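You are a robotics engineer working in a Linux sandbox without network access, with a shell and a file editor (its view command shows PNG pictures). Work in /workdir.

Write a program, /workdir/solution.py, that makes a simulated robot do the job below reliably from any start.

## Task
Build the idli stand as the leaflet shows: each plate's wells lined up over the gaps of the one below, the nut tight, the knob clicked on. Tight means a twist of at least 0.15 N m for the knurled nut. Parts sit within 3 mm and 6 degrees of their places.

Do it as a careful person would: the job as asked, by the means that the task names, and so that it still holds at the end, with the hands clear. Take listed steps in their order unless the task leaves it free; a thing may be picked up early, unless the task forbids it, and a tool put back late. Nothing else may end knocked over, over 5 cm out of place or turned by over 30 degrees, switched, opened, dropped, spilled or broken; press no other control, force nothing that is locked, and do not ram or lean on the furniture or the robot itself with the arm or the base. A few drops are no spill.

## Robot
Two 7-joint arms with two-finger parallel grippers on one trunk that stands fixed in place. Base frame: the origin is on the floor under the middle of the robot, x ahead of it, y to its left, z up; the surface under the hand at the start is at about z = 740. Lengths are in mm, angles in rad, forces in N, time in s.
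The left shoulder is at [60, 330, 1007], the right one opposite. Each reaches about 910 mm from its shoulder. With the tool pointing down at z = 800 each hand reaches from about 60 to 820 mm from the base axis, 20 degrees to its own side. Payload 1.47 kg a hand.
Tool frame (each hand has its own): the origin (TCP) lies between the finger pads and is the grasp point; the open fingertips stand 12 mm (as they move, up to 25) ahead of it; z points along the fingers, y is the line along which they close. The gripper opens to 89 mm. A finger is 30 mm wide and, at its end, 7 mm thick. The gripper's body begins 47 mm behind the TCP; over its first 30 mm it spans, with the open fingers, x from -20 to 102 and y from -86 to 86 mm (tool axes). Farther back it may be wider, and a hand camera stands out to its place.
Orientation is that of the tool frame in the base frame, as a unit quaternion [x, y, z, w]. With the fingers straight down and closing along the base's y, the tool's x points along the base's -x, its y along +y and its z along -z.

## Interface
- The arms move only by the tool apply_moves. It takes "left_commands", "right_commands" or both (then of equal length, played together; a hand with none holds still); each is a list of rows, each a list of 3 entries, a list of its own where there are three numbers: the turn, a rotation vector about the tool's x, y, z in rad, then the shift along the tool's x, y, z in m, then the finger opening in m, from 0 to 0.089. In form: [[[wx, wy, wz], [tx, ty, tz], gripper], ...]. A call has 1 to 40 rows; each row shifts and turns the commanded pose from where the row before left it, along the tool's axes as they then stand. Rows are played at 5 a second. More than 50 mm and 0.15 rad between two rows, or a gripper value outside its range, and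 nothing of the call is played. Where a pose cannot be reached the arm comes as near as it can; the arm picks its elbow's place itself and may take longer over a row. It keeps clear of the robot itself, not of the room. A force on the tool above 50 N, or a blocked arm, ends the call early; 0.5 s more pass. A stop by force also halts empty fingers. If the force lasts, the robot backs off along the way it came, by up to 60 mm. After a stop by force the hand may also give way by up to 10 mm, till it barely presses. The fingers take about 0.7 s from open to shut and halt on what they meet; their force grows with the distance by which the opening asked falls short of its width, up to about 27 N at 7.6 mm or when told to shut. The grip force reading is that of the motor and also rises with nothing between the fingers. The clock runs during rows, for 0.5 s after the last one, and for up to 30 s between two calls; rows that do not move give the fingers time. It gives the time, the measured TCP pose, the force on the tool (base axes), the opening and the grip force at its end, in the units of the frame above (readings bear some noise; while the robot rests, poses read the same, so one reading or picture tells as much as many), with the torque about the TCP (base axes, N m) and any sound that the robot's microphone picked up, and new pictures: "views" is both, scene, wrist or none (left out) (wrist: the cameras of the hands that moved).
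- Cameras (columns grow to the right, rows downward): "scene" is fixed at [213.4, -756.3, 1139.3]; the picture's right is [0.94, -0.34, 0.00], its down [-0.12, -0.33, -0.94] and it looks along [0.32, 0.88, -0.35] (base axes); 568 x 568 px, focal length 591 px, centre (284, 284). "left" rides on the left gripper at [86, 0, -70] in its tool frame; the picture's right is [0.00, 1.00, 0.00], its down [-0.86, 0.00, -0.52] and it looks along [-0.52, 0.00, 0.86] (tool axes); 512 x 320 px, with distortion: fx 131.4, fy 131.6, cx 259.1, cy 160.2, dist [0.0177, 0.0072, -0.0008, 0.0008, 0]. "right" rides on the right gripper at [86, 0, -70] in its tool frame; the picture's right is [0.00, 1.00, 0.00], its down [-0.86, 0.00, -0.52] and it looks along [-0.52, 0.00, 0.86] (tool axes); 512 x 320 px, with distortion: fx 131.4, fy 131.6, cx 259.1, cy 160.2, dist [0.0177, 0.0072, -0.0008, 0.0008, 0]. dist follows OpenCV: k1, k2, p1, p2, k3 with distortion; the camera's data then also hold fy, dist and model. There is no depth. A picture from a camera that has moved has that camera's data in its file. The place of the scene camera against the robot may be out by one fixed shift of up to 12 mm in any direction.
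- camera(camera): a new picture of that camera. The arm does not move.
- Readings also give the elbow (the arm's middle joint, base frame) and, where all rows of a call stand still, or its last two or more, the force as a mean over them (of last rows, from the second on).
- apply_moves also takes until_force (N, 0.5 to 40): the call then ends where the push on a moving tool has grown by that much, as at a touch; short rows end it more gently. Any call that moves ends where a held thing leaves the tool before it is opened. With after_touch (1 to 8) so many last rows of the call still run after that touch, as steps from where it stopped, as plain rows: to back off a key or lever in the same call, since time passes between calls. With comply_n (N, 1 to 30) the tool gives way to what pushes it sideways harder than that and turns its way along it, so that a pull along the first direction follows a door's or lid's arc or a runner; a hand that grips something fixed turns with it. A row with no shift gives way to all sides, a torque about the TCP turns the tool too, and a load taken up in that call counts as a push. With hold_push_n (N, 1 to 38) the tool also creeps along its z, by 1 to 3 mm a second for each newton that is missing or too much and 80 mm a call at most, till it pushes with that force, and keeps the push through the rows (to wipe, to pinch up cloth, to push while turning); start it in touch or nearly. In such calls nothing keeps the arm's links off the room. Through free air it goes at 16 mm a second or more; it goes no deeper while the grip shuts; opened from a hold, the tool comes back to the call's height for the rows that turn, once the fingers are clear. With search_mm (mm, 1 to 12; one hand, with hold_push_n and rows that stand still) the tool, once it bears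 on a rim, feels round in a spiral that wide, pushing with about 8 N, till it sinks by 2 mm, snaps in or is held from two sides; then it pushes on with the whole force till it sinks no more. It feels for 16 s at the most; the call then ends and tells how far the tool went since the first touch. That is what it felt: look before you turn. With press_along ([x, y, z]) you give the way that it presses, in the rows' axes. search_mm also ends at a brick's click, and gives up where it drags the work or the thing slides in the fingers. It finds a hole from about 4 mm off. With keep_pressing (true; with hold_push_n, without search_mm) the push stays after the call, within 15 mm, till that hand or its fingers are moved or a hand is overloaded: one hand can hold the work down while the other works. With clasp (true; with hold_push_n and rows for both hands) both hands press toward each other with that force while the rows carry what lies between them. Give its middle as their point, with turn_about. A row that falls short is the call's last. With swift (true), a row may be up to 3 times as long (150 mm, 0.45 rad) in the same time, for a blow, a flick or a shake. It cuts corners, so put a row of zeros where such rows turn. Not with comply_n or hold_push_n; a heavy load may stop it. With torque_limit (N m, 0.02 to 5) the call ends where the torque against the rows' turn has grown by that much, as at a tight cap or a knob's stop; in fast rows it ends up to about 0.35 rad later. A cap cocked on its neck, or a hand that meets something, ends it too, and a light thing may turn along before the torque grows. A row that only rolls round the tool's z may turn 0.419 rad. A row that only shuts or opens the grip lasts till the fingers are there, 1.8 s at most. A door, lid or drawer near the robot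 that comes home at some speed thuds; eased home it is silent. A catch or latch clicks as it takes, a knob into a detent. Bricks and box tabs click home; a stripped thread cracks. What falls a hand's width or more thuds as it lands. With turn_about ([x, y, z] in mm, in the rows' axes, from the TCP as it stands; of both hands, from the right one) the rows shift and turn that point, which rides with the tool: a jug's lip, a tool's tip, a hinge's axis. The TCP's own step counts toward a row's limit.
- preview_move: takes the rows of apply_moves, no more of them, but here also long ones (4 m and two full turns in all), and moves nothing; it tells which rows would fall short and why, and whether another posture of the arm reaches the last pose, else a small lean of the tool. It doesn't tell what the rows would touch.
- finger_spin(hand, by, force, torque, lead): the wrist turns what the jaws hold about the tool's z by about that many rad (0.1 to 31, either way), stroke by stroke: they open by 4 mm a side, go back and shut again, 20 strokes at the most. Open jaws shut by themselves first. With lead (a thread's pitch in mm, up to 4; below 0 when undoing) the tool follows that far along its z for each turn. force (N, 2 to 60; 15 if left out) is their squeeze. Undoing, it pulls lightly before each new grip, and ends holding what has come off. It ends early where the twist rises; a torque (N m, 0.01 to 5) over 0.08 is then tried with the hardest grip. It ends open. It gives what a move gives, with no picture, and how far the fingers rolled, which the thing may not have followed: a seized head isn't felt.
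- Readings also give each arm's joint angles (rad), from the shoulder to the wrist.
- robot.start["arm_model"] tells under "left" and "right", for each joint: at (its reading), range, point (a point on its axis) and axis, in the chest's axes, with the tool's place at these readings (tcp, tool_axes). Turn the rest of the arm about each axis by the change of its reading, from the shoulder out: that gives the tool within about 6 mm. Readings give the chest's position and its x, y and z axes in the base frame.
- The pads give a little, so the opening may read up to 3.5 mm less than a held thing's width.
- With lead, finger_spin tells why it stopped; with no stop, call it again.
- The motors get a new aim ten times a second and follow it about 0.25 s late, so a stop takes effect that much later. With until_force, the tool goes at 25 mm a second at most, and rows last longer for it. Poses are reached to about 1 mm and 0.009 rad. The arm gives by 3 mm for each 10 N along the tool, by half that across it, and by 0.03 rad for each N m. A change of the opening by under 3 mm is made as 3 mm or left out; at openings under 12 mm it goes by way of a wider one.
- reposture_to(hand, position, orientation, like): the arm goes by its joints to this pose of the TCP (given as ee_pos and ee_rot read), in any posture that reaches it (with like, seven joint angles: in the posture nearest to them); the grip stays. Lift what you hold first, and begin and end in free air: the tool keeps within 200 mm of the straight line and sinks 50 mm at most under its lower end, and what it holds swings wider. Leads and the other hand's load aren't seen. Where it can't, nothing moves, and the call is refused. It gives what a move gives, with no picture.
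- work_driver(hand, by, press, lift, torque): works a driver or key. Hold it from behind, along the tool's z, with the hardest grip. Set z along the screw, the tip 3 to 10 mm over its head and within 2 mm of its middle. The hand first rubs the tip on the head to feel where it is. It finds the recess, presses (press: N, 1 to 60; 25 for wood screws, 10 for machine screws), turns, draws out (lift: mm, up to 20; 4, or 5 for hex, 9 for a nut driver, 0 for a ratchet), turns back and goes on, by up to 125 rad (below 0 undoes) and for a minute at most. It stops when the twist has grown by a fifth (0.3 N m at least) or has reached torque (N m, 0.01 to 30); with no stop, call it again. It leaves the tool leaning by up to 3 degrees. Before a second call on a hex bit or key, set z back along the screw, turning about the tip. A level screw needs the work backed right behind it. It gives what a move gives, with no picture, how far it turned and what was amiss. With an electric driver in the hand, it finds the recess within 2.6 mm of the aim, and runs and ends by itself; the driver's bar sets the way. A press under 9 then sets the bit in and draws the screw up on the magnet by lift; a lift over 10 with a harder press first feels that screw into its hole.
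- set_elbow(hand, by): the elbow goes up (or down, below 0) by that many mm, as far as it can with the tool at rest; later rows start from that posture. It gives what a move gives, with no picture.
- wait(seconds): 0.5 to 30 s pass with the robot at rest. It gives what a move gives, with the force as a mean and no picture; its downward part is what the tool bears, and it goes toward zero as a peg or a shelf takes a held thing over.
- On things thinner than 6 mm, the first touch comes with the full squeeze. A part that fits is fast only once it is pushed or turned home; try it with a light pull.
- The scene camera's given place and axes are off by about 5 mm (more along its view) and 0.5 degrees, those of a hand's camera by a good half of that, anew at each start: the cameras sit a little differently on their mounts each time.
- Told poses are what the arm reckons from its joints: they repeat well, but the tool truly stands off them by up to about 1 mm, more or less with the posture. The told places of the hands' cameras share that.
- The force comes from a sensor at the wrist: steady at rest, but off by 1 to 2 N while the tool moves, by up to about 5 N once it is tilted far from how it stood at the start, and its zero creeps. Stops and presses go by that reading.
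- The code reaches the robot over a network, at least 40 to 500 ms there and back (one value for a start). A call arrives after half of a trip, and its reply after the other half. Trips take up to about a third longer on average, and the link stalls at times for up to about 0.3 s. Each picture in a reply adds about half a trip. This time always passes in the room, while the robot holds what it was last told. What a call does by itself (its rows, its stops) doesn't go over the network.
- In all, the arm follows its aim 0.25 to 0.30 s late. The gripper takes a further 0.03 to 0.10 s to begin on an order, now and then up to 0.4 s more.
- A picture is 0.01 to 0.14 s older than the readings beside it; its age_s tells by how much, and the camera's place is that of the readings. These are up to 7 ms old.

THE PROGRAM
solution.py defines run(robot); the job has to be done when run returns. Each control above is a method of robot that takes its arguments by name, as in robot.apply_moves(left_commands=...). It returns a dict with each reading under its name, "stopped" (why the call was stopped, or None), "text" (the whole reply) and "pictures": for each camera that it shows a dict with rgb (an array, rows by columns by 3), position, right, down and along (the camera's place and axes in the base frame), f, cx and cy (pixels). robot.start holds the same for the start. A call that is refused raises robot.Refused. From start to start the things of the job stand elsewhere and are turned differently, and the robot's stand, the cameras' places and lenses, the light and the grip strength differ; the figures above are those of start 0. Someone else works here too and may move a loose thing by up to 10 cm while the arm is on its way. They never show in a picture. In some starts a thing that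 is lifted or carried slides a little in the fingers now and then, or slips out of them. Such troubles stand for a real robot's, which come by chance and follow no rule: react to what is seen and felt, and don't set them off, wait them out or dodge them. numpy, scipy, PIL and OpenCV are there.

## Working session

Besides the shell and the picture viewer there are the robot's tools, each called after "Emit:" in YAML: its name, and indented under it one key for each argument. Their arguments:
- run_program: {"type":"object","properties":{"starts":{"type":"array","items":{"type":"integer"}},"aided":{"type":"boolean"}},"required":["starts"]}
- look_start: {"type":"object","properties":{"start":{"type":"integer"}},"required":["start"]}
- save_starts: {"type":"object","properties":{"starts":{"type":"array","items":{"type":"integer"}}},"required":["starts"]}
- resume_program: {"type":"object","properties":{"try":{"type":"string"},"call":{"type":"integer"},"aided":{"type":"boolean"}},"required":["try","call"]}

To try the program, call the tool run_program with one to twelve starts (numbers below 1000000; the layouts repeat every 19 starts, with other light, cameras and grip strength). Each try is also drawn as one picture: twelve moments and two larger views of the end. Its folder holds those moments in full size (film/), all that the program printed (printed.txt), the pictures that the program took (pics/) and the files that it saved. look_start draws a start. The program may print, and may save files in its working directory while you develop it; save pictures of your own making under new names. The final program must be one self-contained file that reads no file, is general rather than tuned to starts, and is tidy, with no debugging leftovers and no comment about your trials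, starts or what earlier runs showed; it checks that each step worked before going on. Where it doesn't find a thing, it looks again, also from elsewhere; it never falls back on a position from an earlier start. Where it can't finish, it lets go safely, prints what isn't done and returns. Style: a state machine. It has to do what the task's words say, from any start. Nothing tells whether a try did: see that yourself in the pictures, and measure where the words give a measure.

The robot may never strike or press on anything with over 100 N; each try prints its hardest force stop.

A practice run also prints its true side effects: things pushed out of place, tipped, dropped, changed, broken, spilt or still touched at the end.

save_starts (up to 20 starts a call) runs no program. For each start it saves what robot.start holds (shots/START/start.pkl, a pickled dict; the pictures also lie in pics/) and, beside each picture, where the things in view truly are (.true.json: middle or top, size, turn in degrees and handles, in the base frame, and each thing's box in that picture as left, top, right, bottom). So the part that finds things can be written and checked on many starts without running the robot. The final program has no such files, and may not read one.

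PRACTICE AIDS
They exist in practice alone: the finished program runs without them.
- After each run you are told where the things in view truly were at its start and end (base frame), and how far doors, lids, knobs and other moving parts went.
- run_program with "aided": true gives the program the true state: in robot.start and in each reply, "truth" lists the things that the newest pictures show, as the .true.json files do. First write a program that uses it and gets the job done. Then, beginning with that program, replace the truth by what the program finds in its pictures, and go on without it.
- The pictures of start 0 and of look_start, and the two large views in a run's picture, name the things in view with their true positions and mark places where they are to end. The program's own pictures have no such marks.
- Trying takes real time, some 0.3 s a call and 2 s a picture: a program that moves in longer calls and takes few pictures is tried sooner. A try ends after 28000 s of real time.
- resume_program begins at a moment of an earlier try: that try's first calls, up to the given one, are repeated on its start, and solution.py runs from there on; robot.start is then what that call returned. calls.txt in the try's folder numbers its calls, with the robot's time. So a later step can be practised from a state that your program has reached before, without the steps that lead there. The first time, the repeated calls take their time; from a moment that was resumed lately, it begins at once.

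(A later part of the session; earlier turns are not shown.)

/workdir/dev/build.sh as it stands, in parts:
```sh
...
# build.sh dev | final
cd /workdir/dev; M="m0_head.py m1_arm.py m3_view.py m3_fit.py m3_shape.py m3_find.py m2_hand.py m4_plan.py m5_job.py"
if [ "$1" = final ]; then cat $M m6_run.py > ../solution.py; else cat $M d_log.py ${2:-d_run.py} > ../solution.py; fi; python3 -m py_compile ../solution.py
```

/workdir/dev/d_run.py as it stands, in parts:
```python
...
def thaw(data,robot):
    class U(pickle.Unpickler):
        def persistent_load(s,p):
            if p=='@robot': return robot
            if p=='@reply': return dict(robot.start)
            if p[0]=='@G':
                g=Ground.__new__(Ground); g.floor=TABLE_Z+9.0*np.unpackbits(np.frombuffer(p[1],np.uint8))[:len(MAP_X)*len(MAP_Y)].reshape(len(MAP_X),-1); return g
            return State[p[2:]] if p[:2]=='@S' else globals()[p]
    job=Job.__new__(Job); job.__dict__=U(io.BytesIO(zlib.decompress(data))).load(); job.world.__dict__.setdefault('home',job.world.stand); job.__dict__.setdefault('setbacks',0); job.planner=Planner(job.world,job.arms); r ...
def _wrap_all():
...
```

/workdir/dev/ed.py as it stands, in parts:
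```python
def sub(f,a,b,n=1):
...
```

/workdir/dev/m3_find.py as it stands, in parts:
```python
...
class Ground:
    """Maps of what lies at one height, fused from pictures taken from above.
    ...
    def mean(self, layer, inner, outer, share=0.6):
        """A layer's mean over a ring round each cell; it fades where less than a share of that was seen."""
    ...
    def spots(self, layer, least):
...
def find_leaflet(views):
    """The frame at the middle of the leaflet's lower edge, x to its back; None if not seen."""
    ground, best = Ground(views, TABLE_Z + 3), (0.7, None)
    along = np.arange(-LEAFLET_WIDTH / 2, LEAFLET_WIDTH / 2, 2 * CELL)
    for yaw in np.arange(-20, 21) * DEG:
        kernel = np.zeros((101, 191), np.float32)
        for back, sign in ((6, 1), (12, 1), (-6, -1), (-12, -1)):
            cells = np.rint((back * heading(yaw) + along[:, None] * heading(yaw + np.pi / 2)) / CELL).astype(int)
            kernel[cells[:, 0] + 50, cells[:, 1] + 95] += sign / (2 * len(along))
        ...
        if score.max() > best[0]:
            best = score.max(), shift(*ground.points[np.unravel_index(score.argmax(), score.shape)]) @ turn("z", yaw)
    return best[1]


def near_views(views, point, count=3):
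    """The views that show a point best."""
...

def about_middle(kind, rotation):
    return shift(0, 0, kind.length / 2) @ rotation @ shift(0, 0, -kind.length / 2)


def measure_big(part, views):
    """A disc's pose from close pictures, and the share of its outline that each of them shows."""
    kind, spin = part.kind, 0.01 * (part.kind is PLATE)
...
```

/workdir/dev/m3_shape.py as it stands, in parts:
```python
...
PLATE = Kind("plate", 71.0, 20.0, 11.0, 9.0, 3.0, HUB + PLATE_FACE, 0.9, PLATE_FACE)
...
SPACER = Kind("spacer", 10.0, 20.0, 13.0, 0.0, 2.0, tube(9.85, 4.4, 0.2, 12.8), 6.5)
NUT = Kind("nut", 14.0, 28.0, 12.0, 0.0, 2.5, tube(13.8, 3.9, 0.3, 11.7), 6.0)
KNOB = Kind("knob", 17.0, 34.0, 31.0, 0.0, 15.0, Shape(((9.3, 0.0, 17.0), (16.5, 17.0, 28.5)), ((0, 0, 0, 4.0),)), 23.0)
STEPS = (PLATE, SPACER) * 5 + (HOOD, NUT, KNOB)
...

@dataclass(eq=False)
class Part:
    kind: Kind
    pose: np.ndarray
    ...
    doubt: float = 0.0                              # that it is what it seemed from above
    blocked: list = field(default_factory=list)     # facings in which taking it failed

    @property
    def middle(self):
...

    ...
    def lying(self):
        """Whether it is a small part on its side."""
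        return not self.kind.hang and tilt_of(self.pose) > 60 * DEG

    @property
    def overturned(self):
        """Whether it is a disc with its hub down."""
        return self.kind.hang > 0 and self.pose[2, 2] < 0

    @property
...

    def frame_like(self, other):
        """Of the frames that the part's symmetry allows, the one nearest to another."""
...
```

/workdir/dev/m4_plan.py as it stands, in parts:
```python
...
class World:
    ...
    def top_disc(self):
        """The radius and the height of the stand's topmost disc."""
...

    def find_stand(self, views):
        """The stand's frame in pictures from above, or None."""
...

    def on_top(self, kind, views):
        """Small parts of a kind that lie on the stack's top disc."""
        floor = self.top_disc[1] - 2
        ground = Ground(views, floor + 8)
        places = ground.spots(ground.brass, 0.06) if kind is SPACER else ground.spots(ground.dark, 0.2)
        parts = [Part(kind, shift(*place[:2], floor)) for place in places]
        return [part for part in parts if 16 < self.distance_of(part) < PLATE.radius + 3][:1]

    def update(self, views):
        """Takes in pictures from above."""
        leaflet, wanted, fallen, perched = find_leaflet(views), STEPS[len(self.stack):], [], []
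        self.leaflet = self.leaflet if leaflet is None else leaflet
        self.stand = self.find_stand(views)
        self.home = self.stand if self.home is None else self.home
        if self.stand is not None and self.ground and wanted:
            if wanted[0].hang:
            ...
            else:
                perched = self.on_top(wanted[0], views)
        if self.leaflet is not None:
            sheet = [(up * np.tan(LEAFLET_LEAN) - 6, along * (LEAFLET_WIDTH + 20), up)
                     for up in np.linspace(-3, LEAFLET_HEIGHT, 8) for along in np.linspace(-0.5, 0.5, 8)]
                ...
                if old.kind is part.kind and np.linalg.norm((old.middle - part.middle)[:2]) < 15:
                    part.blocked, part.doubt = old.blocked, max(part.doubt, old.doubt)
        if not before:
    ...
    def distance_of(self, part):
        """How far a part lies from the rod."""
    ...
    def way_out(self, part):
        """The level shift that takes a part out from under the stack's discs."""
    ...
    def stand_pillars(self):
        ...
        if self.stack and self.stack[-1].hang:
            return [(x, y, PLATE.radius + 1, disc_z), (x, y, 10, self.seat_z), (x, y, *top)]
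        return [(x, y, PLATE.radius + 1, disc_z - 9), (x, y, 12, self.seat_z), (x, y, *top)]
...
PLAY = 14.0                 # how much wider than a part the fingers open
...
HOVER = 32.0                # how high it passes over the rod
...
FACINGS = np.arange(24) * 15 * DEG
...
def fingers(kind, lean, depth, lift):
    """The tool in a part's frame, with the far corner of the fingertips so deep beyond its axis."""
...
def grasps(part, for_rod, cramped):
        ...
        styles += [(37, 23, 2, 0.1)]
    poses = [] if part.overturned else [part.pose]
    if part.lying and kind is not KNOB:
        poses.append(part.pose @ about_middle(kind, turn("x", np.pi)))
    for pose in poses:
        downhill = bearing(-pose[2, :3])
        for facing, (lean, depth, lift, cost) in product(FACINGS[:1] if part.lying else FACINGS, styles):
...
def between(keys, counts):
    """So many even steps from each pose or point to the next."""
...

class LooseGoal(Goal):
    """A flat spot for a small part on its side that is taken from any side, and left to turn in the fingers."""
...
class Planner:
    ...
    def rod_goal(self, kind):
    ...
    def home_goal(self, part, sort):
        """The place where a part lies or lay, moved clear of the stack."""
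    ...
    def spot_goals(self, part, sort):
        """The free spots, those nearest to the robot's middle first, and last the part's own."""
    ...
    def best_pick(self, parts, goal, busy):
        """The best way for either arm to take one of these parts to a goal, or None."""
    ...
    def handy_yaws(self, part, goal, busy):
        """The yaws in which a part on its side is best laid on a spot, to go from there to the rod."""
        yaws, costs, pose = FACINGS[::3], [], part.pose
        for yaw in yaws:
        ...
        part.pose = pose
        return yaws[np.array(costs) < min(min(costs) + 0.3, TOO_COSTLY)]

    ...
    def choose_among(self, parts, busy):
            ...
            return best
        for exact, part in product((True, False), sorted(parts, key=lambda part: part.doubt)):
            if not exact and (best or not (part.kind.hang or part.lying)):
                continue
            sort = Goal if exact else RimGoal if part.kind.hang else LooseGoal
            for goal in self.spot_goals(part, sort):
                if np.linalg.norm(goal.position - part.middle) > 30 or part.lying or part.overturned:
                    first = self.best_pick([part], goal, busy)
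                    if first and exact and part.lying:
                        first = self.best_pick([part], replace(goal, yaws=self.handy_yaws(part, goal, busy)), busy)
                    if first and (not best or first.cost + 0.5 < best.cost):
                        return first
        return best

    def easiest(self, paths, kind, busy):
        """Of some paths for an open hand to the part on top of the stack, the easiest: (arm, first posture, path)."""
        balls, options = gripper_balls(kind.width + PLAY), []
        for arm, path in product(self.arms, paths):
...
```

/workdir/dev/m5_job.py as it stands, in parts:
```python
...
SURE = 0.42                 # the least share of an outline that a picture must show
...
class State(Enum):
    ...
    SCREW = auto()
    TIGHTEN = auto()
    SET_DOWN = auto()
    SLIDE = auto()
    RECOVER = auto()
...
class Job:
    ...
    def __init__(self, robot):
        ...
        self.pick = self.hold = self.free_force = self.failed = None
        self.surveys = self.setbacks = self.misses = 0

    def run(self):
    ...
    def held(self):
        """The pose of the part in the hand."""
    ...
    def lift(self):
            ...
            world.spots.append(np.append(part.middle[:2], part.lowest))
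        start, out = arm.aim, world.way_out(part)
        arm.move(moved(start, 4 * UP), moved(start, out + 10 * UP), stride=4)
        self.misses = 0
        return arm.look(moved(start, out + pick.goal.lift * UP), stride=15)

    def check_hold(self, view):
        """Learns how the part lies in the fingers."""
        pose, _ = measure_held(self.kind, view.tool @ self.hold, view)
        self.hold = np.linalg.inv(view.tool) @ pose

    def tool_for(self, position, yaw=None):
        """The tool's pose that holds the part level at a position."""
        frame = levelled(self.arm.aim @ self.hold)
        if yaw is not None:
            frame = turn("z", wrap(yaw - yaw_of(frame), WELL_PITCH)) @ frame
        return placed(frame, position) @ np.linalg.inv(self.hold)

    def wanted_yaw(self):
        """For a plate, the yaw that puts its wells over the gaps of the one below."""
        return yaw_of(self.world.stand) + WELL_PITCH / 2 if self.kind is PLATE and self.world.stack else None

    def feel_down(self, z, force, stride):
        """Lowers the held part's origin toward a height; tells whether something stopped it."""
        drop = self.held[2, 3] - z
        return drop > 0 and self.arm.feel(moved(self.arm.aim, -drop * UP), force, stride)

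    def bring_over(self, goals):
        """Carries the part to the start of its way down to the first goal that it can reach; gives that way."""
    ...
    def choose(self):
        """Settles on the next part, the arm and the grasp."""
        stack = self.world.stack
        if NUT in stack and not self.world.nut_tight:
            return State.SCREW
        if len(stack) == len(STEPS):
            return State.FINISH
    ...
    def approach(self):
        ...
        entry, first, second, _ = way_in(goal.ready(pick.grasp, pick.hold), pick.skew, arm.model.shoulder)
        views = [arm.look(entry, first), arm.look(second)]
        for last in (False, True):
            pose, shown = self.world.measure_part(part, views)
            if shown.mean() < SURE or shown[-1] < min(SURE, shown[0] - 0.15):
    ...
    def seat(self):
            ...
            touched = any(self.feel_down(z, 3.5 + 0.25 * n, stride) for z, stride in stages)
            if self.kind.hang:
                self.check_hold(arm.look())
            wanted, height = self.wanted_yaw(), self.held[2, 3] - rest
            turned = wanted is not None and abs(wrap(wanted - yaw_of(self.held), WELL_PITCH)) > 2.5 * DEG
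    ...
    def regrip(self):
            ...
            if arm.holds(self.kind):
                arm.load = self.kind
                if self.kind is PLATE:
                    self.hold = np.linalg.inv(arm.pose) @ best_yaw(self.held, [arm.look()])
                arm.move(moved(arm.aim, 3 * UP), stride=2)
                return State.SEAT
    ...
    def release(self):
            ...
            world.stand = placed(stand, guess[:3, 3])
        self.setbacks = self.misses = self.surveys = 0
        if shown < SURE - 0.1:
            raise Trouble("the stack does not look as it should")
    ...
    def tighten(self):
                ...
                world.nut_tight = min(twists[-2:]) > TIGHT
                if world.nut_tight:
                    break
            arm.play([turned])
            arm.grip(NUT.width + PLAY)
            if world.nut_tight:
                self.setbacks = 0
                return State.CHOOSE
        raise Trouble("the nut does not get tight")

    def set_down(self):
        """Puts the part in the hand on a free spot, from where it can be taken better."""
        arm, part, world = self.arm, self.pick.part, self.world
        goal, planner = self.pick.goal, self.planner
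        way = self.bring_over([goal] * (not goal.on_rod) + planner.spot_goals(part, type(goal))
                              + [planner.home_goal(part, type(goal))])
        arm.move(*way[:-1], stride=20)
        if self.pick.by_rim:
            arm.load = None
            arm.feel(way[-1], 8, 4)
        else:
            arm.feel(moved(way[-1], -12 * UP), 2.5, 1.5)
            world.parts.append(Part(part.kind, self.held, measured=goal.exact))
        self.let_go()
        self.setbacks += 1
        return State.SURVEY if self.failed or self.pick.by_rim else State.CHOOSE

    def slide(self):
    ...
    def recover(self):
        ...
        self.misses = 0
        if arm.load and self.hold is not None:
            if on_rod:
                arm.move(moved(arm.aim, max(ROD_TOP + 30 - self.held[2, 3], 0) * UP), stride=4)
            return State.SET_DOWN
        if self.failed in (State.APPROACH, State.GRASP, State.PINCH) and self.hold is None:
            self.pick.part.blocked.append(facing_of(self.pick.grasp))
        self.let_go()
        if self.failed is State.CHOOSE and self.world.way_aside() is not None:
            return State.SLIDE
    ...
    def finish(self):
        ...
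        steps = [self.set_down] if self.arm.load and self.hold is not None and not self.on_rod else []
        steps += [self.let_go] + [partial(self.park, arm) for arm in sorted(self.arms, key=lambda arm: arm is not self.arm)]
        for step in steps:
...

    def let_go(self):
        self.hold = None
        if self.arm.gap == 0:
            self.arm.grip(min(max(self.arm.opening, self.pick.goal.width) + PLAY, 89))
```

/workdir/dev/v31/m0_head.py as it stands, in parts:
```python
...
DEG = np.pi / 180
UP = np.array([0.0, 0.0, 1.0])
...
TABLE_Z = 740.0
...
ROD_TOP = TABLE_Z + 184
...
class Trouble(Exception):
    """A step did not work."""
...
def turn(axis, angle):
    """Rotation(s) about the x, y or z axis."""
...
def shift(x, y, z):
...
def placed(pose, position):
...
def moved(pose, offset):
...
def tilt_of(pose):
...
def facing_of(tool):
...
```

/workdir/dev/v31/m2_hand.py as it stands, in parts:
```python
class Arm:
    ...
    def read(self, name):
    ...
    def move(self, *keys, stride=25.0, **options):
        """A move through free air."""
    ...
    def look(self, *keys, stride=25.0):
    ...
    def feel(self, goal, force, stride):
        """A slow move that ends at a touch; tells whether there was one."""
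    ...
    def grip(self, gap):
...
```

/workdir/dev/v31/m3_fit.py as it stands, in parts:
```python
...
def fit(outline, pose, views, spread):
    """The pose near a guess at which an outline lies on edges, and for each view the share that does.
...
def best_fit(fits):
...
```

```bash
cd /workdir/dev; export OMP_NUM_THREADS=1; cat > /tmp/e1.py <<'E'
import sys; sys.path.insert(0,'.')
from ed import *
# parts
sub('m3_shape.py','''    blocked: list = field(default_factory=list)     # facings in which taking it failed
''','''    blocked: list = field(default_factory=list)     # facings in which taking it failed
    top: np.ndarray = field(default_factory=lambda: np.zeros(3))    # where the nut's upper end points, once felt
''')
sub('m3_shape.py','''        return not self.kind.hang and tilt_of(self.pose) > 60 * DEG

    @property
    def overturned(self):
        """Whether it is a disc with its hub down."""
        return self.kind.hang > 0 and self.pose[2, 2] < 0
''','''        return not self.kind.hang and abs(self.pose[2, 2]) < 0.5

    @property
    def overturned(self):
        return min(self.pose[2, 2], self.top[2]) < 0 and not self.lying and self.kind is not SPACER

    @property
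    def flipped(self):
        """The frame that it would have with its ends swapped."""
        return self.pose @ about_middle(self.kind, turn("x", np.pi))
''')
sub('m3_shape.py','min(self.pose[2, 2], self.top[2]) < 0 and','(self.pose[2, 2] < 0 or self.top[2] < -0.5) and')
sub('m3_find.py','''def about_middle(kind, rotation):
    return shift(0, 0, kind.length / 2) @ rotation @ shift(0, 0, -kind.length / 2)


''','')
sub('m3_shape.py','''@dataclass(eq=False)
class Part:''','''def about_middle(kind, rotation):
    return shift(0, 0, kind.length / 2) @ rotation @ shift(0, 0, -kind.length / 2)


@dataclass(eq=False)
class Part:''')
# world
between('m4_plan.py','    def on_top(self','    def update(self','''    def on_top(self, kind, views):
        """The small part of a kind that lies on the stack's top disc, in a list."""
        floor = self.top_disc[1] - 2
        if kind is SPACER:
            ground = Ground(views, floor + 8)
            parts = [Part(kind, shift(*place[:2], floor)) for place in ground.spots(ground.brass, 0.06)]
        else:
            close = near_views(views, self.stand[:3, 3] + floor * UP, 5)
            guesses = [turn("z", way) @ shift(far, 0, floor + 8 - far / 8) @ turn("y", 10 * DEG)
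                       for far, step in ((32, 45), (56, 24)) for way in np.arange(0, 360, step) * DEG]
            pose, shown = best_fit(fit(kind.shape, self.stand @ guess, close, [6, 6, 3, 0.08, 0.08, 0]) for guess in guesses)
            parts = [Part(kind, pose)] if shown.mean() > 0.4 else []
        return [part for part in parts if 16 < self.distance_of(part) < PLATE.radius + 3][:1]

''')
sub('m4_plan.py','''                perched = self.on_top(wanted[0], views)
''','''                perched = self.on_top(wanted[0], views)
                perched += [part for part in self.parts if self.distance_of(part) < 8 and part.doubt < 0.5]
''')
sub('m4_plan.py','part.blocked, part.doubt = old.blocked, max(part.doubt, old.doubt)','part.blocked, part.top, part.doubt = old.blocked, old.top, max(part.doubt, old.doubt)')
sub('m4_plan.py','''            return [(x, y, PLATE.radius + 1, disc_z), (x, y, 10, self.seat_z), (x, y, *top)]''',
'''            return [(x, y, PLATE.radius + 1, self.top_disc[1]), (x, y, 36, disc_z), (x, y, 10, self.seat_z), (x, y, *top)]''')
sub('m4_plan.py','''    def find_stand(self, views):''','''    def measure_neighbours(self, part, views):
        """Corrects the places of the small parts that stand round a part, from close pictures of it."""
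        for other in self.parts:
            if other is not part and not (other.kind.hang or other.measured) and np.linalg.norm(other.middle - part.middle) < 80:
                pose, shown = fit(other.kind.shape, other.pose, views, [4, 4, 1, 0, 0, 0])
                if shown.mean() > 0.55:
                    other.pose = pose

    def find_stand(self, views):''')
# planning
sub('m4_plan.py','''    poses = [] if part.overturned else [part.pose]
    if part.lying and kind is not KNOB:
        poses.append(part.pose @ about_middle(kind, turn("x", np.pi)))
    for pose in poses:
''','''    poses = [part.pose, part.flipped] if part.lying and kind is not KNOB else [] if part.overturned else [part.pose]
    for pose in (pose for pose in poses if pose[:3, 2] @ part.top > -0.5):
''')
sub('m4_plan.py','''class LooseGoal(Goal):''','''class SideGoal(Goal):
    """A flat spot on which a small part is laid on its side, so that it can be taken from its other end."""

    def grasps(self, part, cramped):
        kind, pose = part.kind, part.pose if part.pose[2, 2] < 0 else part.flipped
        for facing, lean, height in product(FACINGS, (37, 45, 53), (4, 8.5)):
            tool = fingers(kind, lean * DEG, kind.radius - 2, height - kind.grip_z)
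            yield pose @ turn("z", facing), about_middle(kind, turn("x", np.pi)) @ tool, height / 20

    def tools(self, frame, hold):
        return super().tools(turn("y", np.pi / 2), hold)


class LooseGoal(Goal):''')
between('m4_plan.py','        yaws, costs, pose = FACINGS[::3]','        return yaws[np.array(costs)','''        yaws, costs, place = FACINGS[::3], [], self.world.parts.index(part)
        for yaw in yaws:
            pose = placed(turn("z", yaw) @ turn("y", np.pi / 2), goal.position + part.kind.radius * UP)
            self.world.parts[place] = part.put(pose)
            pick = self.best_pick([self.world.parts[place]], self.rod_goal(part.kind), busy)
            costs.append(pick.cost if pick else np.inf)
        self.world.parts[place] = part
''')
sub('m3_shape.py','''    def frame_like(self, other):''','''    def put(self, pose, measured=True):
        """The part as it is known once a hand has put it somewhere."""
        return Part(self.kind, pose, measured, top=pose[:3, 2] * np.linalg.norm(self.top))

    def frame_like(self, other):''')
between('m4_plan.py','        for exact, part in product((True, False)','        return best\n\n    def easiest','''        for exact, part in product((True, False), sorted(parts, key=lambda part: part.doubt)):
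            if not exact and (best or not (part.kind.hang or part.lying)):
                continue
            if part.kind.hang:
                sort = Goal if exact else RimGoal
            else:
                sort = SideGoal if part.overturned else Goal if exact else LooseGoal
            for goal in self.spot_goals(part, sort):
                if np.linalg.norm(goal.position - part.middle) > 30 or part.lying or part.overturned:
                    first = self.best_pick([part], goal, busy)
                    if first and (sort is SideGoal or exact and part.lying):
                        handy = self.best_pick([part], replace(goal, yaws=self.handy_yaws(part, goal, busy)), busy)
                        first = handy or (first if sort is SideGoal else None)
                    if first and (not best or first.cost + 0.5 < best.cost):
                        return first
''')
# job
sub('m5_job.py','    TIGHTEN = auto()\n','    TIGHTEN = auto()\n    TAKE_BACK = auto()\n')
sub('m5_job.py','self.surveys = self.setbacks = self.misses = 0\n','self.progress = self.surveys = self.setbacks = self.misses = 0\n')
sub('m5_job.py','''        start, out = arm.aim, world.way_out(part)
        arm.move(moved(start, 4 * UP), moved(start, out + 10 * UP), stride=4)
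        self.misses = 0
        return arm.look(moved(start, out + pick.goal.lift * UP), stride=15)
''','''        start, out = arm.aim, world.way_out(part)
        if not self.on_rod:
            arm.move(moved(start, 4 * UP), moved(start, out + 10 * UP), stride=4)
        elif not self.draw_off():
            raise Trouble(f"the {part.kind.name} is fast on the rod")
        self.misses = 0
        return arm.look(moved(start, out + pick.goal.lift * UP), stride=15)

    def draw_off(self):
        """Draws the held part up off the rod, with too little force to lift the stand; tells whether it came."""
        start, way = self.arm.aim, ROD_TOP + 8 - self.held[2, 3]
        if way > 0 and self.arm.feel(moved(start, way * UP), 2.5 + 0.3 * len(self.world.stack), 2):
            self.arm.move(start, stride=2)
            return False
        return True

    def abandon(self):
        """Lowers what the hand holds till it rests on whatever is below, and lets go."""
        if self.arm.load:
            self.arm.feel(moved(self.arm.aim, (TABLE_Z - self.arm.aim[2, 3]) * UP), 3, 3)
        self.let_go()

    def let_go(self):
        self.hold = None
        if self.arm.gap == 0:
            self.arm.grip(min(max(self.arm.opening, self.pick.goal.width) + PLAY, 89))
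''')
between('m5_job.py','''
    def let_go(self):
        self.hold = None
        if self.arm.gap == 0:
            self.arm.grip(min(max(self.arm.opening, self.pick.goal.width) + PLAY, 89))
'''.rstrip('\n')+'\n\n    def check_hold','    def check_hold','''
    def let_go(self):
        self.hold = None
        if self.arm.gap == 0:
            self.arm.grip(min(max(self.arm.opening, self.pick.goal.width) + PLAY, 89))

''')
s=open('m5_job.py').read(); i=s.rindex('\n    def let_go'); open('m5_job.py','w').write(s[:i])
sub('m5_job.py','''        stack = self.world.stack
        if NUT in stack''','''        stack = self.world.stack
        if len(stack) + self.world.nut_tight > self.progress:
            self.progress, self.setbacks, self.surveys = len(stack) + self.world.nut_tight, 0, 0
        if NUT in stack''')
sub('m5_job.py','''        views = [arm.look(entry, first), arm.look(second)]
''','''        views = [arm.look(entry, first), arm.look(second)]
        self.world.measure_neighbours(part, views)
''')
sub('m5_job.py','''            if self.kind.hang:
                self.check_hold(arm.look())
            wanted,''','''            if self.kind is NUT and not touched and n:
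                return State.TAKE_BACK
            if self.kind.hang or not touched:
                self.check_hold(arm.look())
            wanted,''')
sub('m5_job.py','''                arm.load = self.kind
                if self.kind is PLATE:''','''                arm.load = self.kind
                if self.kind is NUT:
                    return State.RELEASE
                if self.kind is PLATE:''')
sub('m5_job.py','        self.setbacks = self.misses = self.surveys = 0\n        if shown < SURE - 0.1:','        self.misses = 0\n        if shown < SURE - 0.1:')
sub('m5_job.py','''            if world.nut_tight:
                self.setbacks = 0
                return State.CHOOSE
        raise Trouble("the nut does not get tight")
''','''            if world.nut_tight:
                return State.CHOOSE
        return State.TAKE_BACK

    def take_back(self):
        """Leaves a nut that does not take the thread loose on the rod, to be turned over."""
        world = self.world
        world.stack = list(STEPS[:STEPS.index(NUT)])
        if self.arm.load:
            self.feel_down(world.seat_z - 2, 3.5, 0.8)
        self.let_go()
        world.parts.append(Part(NUT, world.stand @ shift(0, 0, world.seat_z), measured=True, top=-UP))
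        self.setbacks += 1
        return State.CHOOSE
''')
between('m5_job.py','        goal, planner = self.pick.goal, self.planner\n        way = self.bring_over','        self.let_go()\n        self.setbacks += 1\n        return State.SURVEY','''        goal, planner = self.pick.goal, self.planner
        goals = [goal] * (not goal.on_rod) + planner.spot_goals(part, type(goal))
        if type(goal) is Goal and not part.kind.hang:
            goals += planner.spot_goals(part, SideGoal)
        way = self.bring_over(goals + [planner.home_goal(part, type(goal))])
        arm.move(way[0], stride=20)
        early = arm.feel(way[1], 5, 5)
        if self.pick.by_rim:
            arm.load = None
            arm.feel(way[-1], 8, 4)
        else:
            arm.feel(moved(way[-1], -12 * UP), 2.5, 1.5)
            world.parts.append(part.put(self.held, goal.exact))
''')
sub('m5_job.py','return State.SURVEY if self.failed or self.pick.by_rim else State.CHOOSE','return State.SURVEY if self.failed or early or self.pick.by_rim else State.CHOOSE')
sub('m5_job.py','''        if arm.load and self.hold is not None:
            if on_rod:
                arm.move(moved(arm.aim, max(ROD_TOP + 30 - self.held[2, 3], 0) * UP), stride=4)
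            return State.SET_DOWN
        if self.failed in (State.APPROACH, State.GRASP, State.PINCH) and self.hold is None:
            self.pick.part.blocked.append(facing_of(self.pick.grasp))
        self.let_go()
''','''        if arm.load and self.hold is not None and self.failed is not State.SET_DOWN:
            if on_rod and not self.draw_off():
                return State.RELEASE if self.kind is NUT else State.SEAT
            if on_rod:
                arm.move(moved(arm.aim, max(ROD_TOP + HOVER - self.held[2, 3], 0) * UP), stride=8)
            return State.SET_DOWN
        if self.failed in (State.APPROACH, State.GRASP, State.PINCH) and self.hold is None:
            self.pick.part.blocked.append(facing_of(self.pick.grasp))
        self.abandon()
''')
sub('m5_job.py','        steps += [self.let_go] + [','        steps += [self.abandon, self.let_go] + [')
sub('d_run.py',"job.__dict__.setdefault('setbacks',0);","job.__dict__.setdefault('setbacks',0); job.__dict__.setdefault('progress',0); [p.__dict__.setdefault('top',np.zeros(3)) for p in job.world.parts+[job.pick.part] if p] if job.pick else [p.__dict__.setdefault('top',np.zeros(3)) for p in job.world.parts];")
E
python3 /tmp/e1.py && ./build.sh dev && tail -32 m5_job.py; cat resume.py t_choose.py
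```

```text
        return State.SEAT

    def recover(self):
        """After a trouble: finds a part on the rod again, or frees the hand and looks anew."""
        arm, on_rod = self.arm, self.on_rod
        self.misses = 0
        if arm.load and self.hold is not None and self.failed is not State.SET_DOWN:
            if on_rod and not self.draw_off():
                return State.RELEASE if self.kind is NUT else State.SEAT
            if on_rod:
                arm.move(moved(arm.aim, max(ROD_TOP + HOVER - self.held[2, 3], 0) * UP), stride=8)
            return State.SET_DOWN
        if self.failed in (State.APPROACH, State.GRASP, State.PINCH) and self.hold is None:
            self.pick.part.blocked.append(facing_of(self.pick.grasp))
        self.abandon()
        if self.failed is State.CHOOSE and self.world.way_aside() is not None:
            return State.SLIDE
        return State.REGRIP if on_rod else State.SURVEY

    def finish(self):
        """Lets go, takes the hands away and tells what is not done."""
        steps = [self.set_down] if self.arm.load and self.hold is not None and not self.on_rod else []
        steps += [self.abandon, self.let_go] + [partial(self.park, arm) for arm in sorted(self.arms, key=lambda arm: arm is not self.arm)]
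        for step in steps:
            try:
                step()
            except (Trouble, self.robot.Refused) as trouble:
                print(f"finish: {trouble}")
        missing = [f"{kind.name} (step {n})" for n, kind in enumerate(STEPS, 1) if n > len(self.world.stack)]
        if NUT in self.world.stack and not self.world.nut_tight:
            missing.insert(0, "tightening the nut")
        print("Not done: " + ", ".join(missing) if missing else "The idli stand is built.")
# resume.py run start call : builds solution.py to go on from the last state change at or before that call
import sys,glob,pickle,base64,os
run,st,c=map(int,sys.argv[1:4]); L=pickle.load(open(glob.glob(f'/workdir/runs/{run:03d}_start{st}/log.pkl')[0],'rb'))
e=[e for e in L if e['call']<=c and 'snap' in e][-1]
os.system('./build.sh dev'); open('../solution.py','a').write('\nRESUME=%r\n'%((e['snap'][0],base64.b64encode(e['snap'][1]).decode(),e['call']),))
print('resume at call',e['call'],e['snap'][0],'t',e['clock'])
# t_choose.py run start call ... : what would be planned after this survey
from t_rims import *
def show(p):
    if not p: return 'NONE'
    z=p.grasp[:3,2]; return '%s %s %s %s tilt %.0f cost %.2f tool z %s y %s skew %d -> %s'%(p.arm.side,p.part.kind.name,'RIM' if p.by_rim else 'rod' if p.goal.on_rod else 'spot',p.part.middle.round(),tilt_of(p.part.pose)/DEG,p.cost,z.round(1),p.grasp[:3,1].round(1),p.skew,p.goal.position.round())
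if __name__=='__main__':
  a=list(map(int,sys.argv[2:]))
  for st,c in zip(a[::2],a[1::2]):
    run=int(sys.argv[1]); L=loadrun(run,st); M=L[0]['mounts']; i,j=[s for s in surveys(L) if s[0]>=c][0]; job=world_at(L,i); w=job.world
    V=[mkview(e,s,M[s]) for e in L[i+1:j] for s in e.get('pictures',{}) if s!='scene']; T=truth_of(L[i+1:j]); w.update(V); k=STEPS[len(w.stack)]
    for p in w.parts:
        t=min(T,key=lambda t:np.linalg.norm(t['centre']-p.middle))
        if p.kind.hang and t['tilt']>90: p.pose=p.rim@turn('x',np.pi)@shift(0,0,-p.kind.rim_z)
        if p.kind is k and not k.hang and w.distance_of(p)<130:
            p.pose,sh=measure_part(p,near_views(V,p.middle),w.ground); p.pose=moved(p.pose,t['centre']-p.middle)
    w.parts=[p for p in w.parts if p.kind is not k or w.distance_of(p)<130 or p.overturned or setattr(p,'kind',replace(k))]
    t0=time.time(); p=job.planner.choose(k,job.arm); print(st,c,'seat',w.seat_z,['r%.0f'%w.distance_of(x) for x in w.parts if x.kind is k],show(p),'%.0fs'%(time.time()-t0),flush=True)
```

```bash
cd /workdir/dev; ls -la; wc -l m*.py; cat build.sh
```

```text
total 460
drwxr-xr-x 7 agent agent  4096 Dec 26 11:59 .
drwxr-xr-x 8 agent agent  4096 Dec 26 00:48 ..
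-rw-r--r-- 1 agent agent  2382 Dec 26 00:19 base.py
-rwxr-xr-x 1 agent agent   309 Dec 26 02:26 build.sh
-rw-r--r-- 1 agent agent  1276 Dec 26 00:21 cam0.py
-rw-r--r-- 1 agent agent    70 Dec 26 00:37 d_cam.py
-rw-r--r-- 1 agent agent  4273 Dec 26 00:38 d_job1.py
-rw-r--r-- 1 agent agent  4516 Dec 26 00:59 d_job2.py
-rw-r--r-- 1 agent agent  1432 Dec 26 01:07 d_job3.py
-rw-r--r-- 1 agent agent  3582 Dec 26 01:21 d_job4.py
-rw-r--r-- 1 agent agent  1121 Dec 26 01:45 d_job5.py
-rw-r--r-- 1 agent agent   783 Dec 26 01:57 d_job6.py
-rw-r--r-- 1 agent agent  1265 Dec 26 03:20 d_log.py
-rw-r--r-- 1 agent agent  1554 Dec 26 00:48 d_model.py
-rw-r--r-- 1 agent agent  6912 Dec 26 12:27 d_run.py
-rw-r--r-- 1 agent agent   940 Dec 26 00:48 d_util.py
-rw-r--r-- 1 agent agent  1926 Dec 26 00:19 e1.py
-rw-r--r-- 1 agent agent  1061 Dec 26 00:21 e2.py
-rw-r--r-- 1 agent agent  2241 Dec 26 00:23 e3.py
-rw-r--r-- 1 agent agent  1733 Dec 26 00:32 e4.py
-rw-r--r-- 1 agent agent   287 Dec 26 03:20 ed.py
-rw-r--r-- 1 agent agent  1266 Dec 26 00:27 kin0.py
-rw-r--r-- 1 agent agent  3951 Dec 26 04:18 m0_head.py
-rw-r--r-- 1 agent agent  6189 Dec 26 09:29 m1_arm.py
-rw-r--r-- 1 agent agent  5521 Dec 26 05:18 m2_hand.py
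-rw-r--r-- 1 agent agent 15065 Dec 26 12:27 m3_find.py
-rw-r--r-- 1 agent agent  5411 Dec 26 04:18 m3_fit.py
-rw-r--r-- 1 agent agent  7593 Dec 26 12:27 m3_shape.py
-rw-r--r-- 1 agent agent  3246 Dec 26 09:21 m3_view.py
-rw-r--r-- 1 agent agent 38013 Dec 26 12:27 m4_plan.py
-rw-r--r-- 1 agent agent 27964 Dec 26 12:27 m5_job.py
-rw-r--r-- 1 agent agent    39 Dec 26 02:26 m6_run.py
-rw-r--r-- 1 agent agent   642 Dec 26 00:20 mont.py
-rw-r--r-- 1 agent agent   520 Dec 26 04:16 resume.py
-rw-r--r-- 1 agent agent  2762 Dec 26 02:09 t_bias.py
-rw-r--r-- 1 agent agent  1473 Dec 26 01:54 t_cal.py
-rw-r--r-- 1 agent agent  3613 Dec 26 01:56 t_cal2.py
-rw-r--r-- 1 agent agent  1257 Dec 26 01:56 t_cal3.py
-rw-r--r-- 1 agent agent  1478 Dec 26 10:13 t_choose.py
-rw-r--r-- 1 agent agent   792 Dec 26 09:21 t_clip.py
-rw-r--r-- 1 agent agent  1917 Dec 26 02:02 t_col.py
-rw-r--r-- 1 agent agent  1702 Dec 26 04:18 t_disc.py
-rw-r--r-- 1 agent agent  1395 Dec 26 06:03 t_drop.py
-rw-r--r-- 1 agent agent  1517 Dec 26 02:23 t_find.py
-rw-r--r-- 1 agent agent  1522 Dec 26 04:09 t_ground.py
-rw-r--r-- 1 agent agent   666 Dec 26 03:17 t_held.py
-rw-r--r-- 1 agent agent  1015 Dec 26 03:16 t_hold.py
-rw-r--r-- 1 agent agent  1498 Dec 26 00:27 t_ik.py
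-rw-r--r-- 1 agent agent   829 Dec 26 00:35 t_k.py
-rw-r--r-- 1 agent agent   633 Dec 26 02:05 t_lay.py
-rw-r--r-- 1 agent agent  2371 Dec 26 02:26 t_lib.py
-rw-r--r-- 1 agent agent   337 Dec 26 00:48 t_log.py
-rw-r--r-- 1 agent agent   688 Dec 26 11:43 t_map.py
-rw-r--r-- 1 agent agent   580 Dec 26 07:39 t_moved.py
-rw-r--r-- 1 agent agent   562 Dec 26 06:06 t_near.py
-rw-r--r-- 1 agent agent   655 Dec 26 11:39 t_nut.py
-rw-r--r-- 1 agent agent  1787 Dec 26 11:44 t_odd.py
-rw-r--r-- 1 agent agent  2013 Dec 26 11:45 t_odd2.py
-rw-r--r-- 1 agent agent  1063 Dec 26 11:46 t_odd3.py
-rw-r--r-- 1 agent agent  1665 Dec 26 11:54 t_odd4.py
-rw-r--r-- 1 agent agent  1589 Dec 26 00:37 t_p.py
-rw-r--r-- 1 agent agent   885 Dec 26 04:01 t_part.py
-rw-r--r-- 1 agent agent   534 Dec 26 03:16 t_pics.py
-rw-r--r-- 1 agent agent  2105 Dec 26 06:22 t_plan.py
-rw-r--r-- 1 agent agent  1164 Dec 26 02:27 t_plan2.py
-rw-r--r-- 1 agent agent  1181 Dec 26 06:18 t_rims.py
-rw-r--r-- 1 agent agent  2400 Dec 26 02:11 t_rod.py
-rw-r--r-- 1 agent agent  1642 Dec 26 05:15 t_rod2.py
-rw-r--r-- 1 agent agent  3124 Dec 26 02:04 t_shape.py
-rw-r--r-- 1 agent agent   658 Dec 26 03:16 t_show.py
-rw-r--r-- 1 agent agent  1981 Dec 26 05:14 t_slip.py
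-rw-r--r-- 1 agent agent  1644 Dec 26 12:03 t_small.py
-rw-r--r-- 1 agent agent  1460 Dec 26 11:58 t_smallset.py
-rw-r--r-- 1 agent agent   575 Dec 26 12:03 t_smallshow.py
-rw-r--r-- 1 agent agent   334 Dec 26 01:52 t_start.py
-rw-r--r-- 1 agent agent   563 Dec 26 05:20 t_sup.py
-rw-r--r-- 1 agent agent  2197 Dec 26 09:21 t_survey.py
-rw-r--r-- 1 agent agent   623 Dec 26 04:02 t_tight.py
-rw-r--r-- 1 agent agent   290 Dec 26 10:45 t_tmp.py
-rw-r--r-- 1 agent agent   515 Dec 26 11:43 t_top.py
-rw-r--r-- 1 agent agent   633 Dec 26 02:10 t_v.py
-rw-r--r-- 1 agent agent  1641 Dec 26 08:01 t_why.py
-rw-r--r-- 1 agent agent   717 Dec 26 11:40 t_zoom.py
-rwxr-xr-x 1 agent agent   343 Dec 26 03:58 tr.sh
drwxr-xr-x 2 agent agent  4096 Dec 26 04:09 v18
drwxr-xr-x 2 agent agent  4096 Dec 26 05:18 v20
drwxr-xr-x 2 agent agent  4096 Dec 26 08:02 v26
drwxr-xr-x 2 agent agent  4096 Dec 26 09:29 v27
drwxr-xr-x 2 agent agent  4096 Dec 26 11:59 v31
-rw-r--r-- 1 agent agent  2630 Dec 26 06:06 x_rims.py
   138 m0_head.py
   118 m1_arm.py
   133 m2_hand.py
   262 m3_find.py
   100 m3_fit.py
   156 m3_shape.py
    69 m3_view.py
   680 m4_plan.py
   566 m5_job.py
     4 m6_run.py
    12 mont.py
  2238 total
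#!/bin/bash
# build.sh dev | final
cd /workdir/dev; M="m0_head.py m1_arm.py m3_view.py m3_fit.py m3_shape.py m3_find.py m2_hand.py m4_plan.py m5_job.py"
if [ "$1" = final ]; then cat $M m6_run.py > ../solution.py; else cat $M d_log.py ${2:-d_run.py} > ../solution.py; fi; python3 -m py_compile ../solution.py
```

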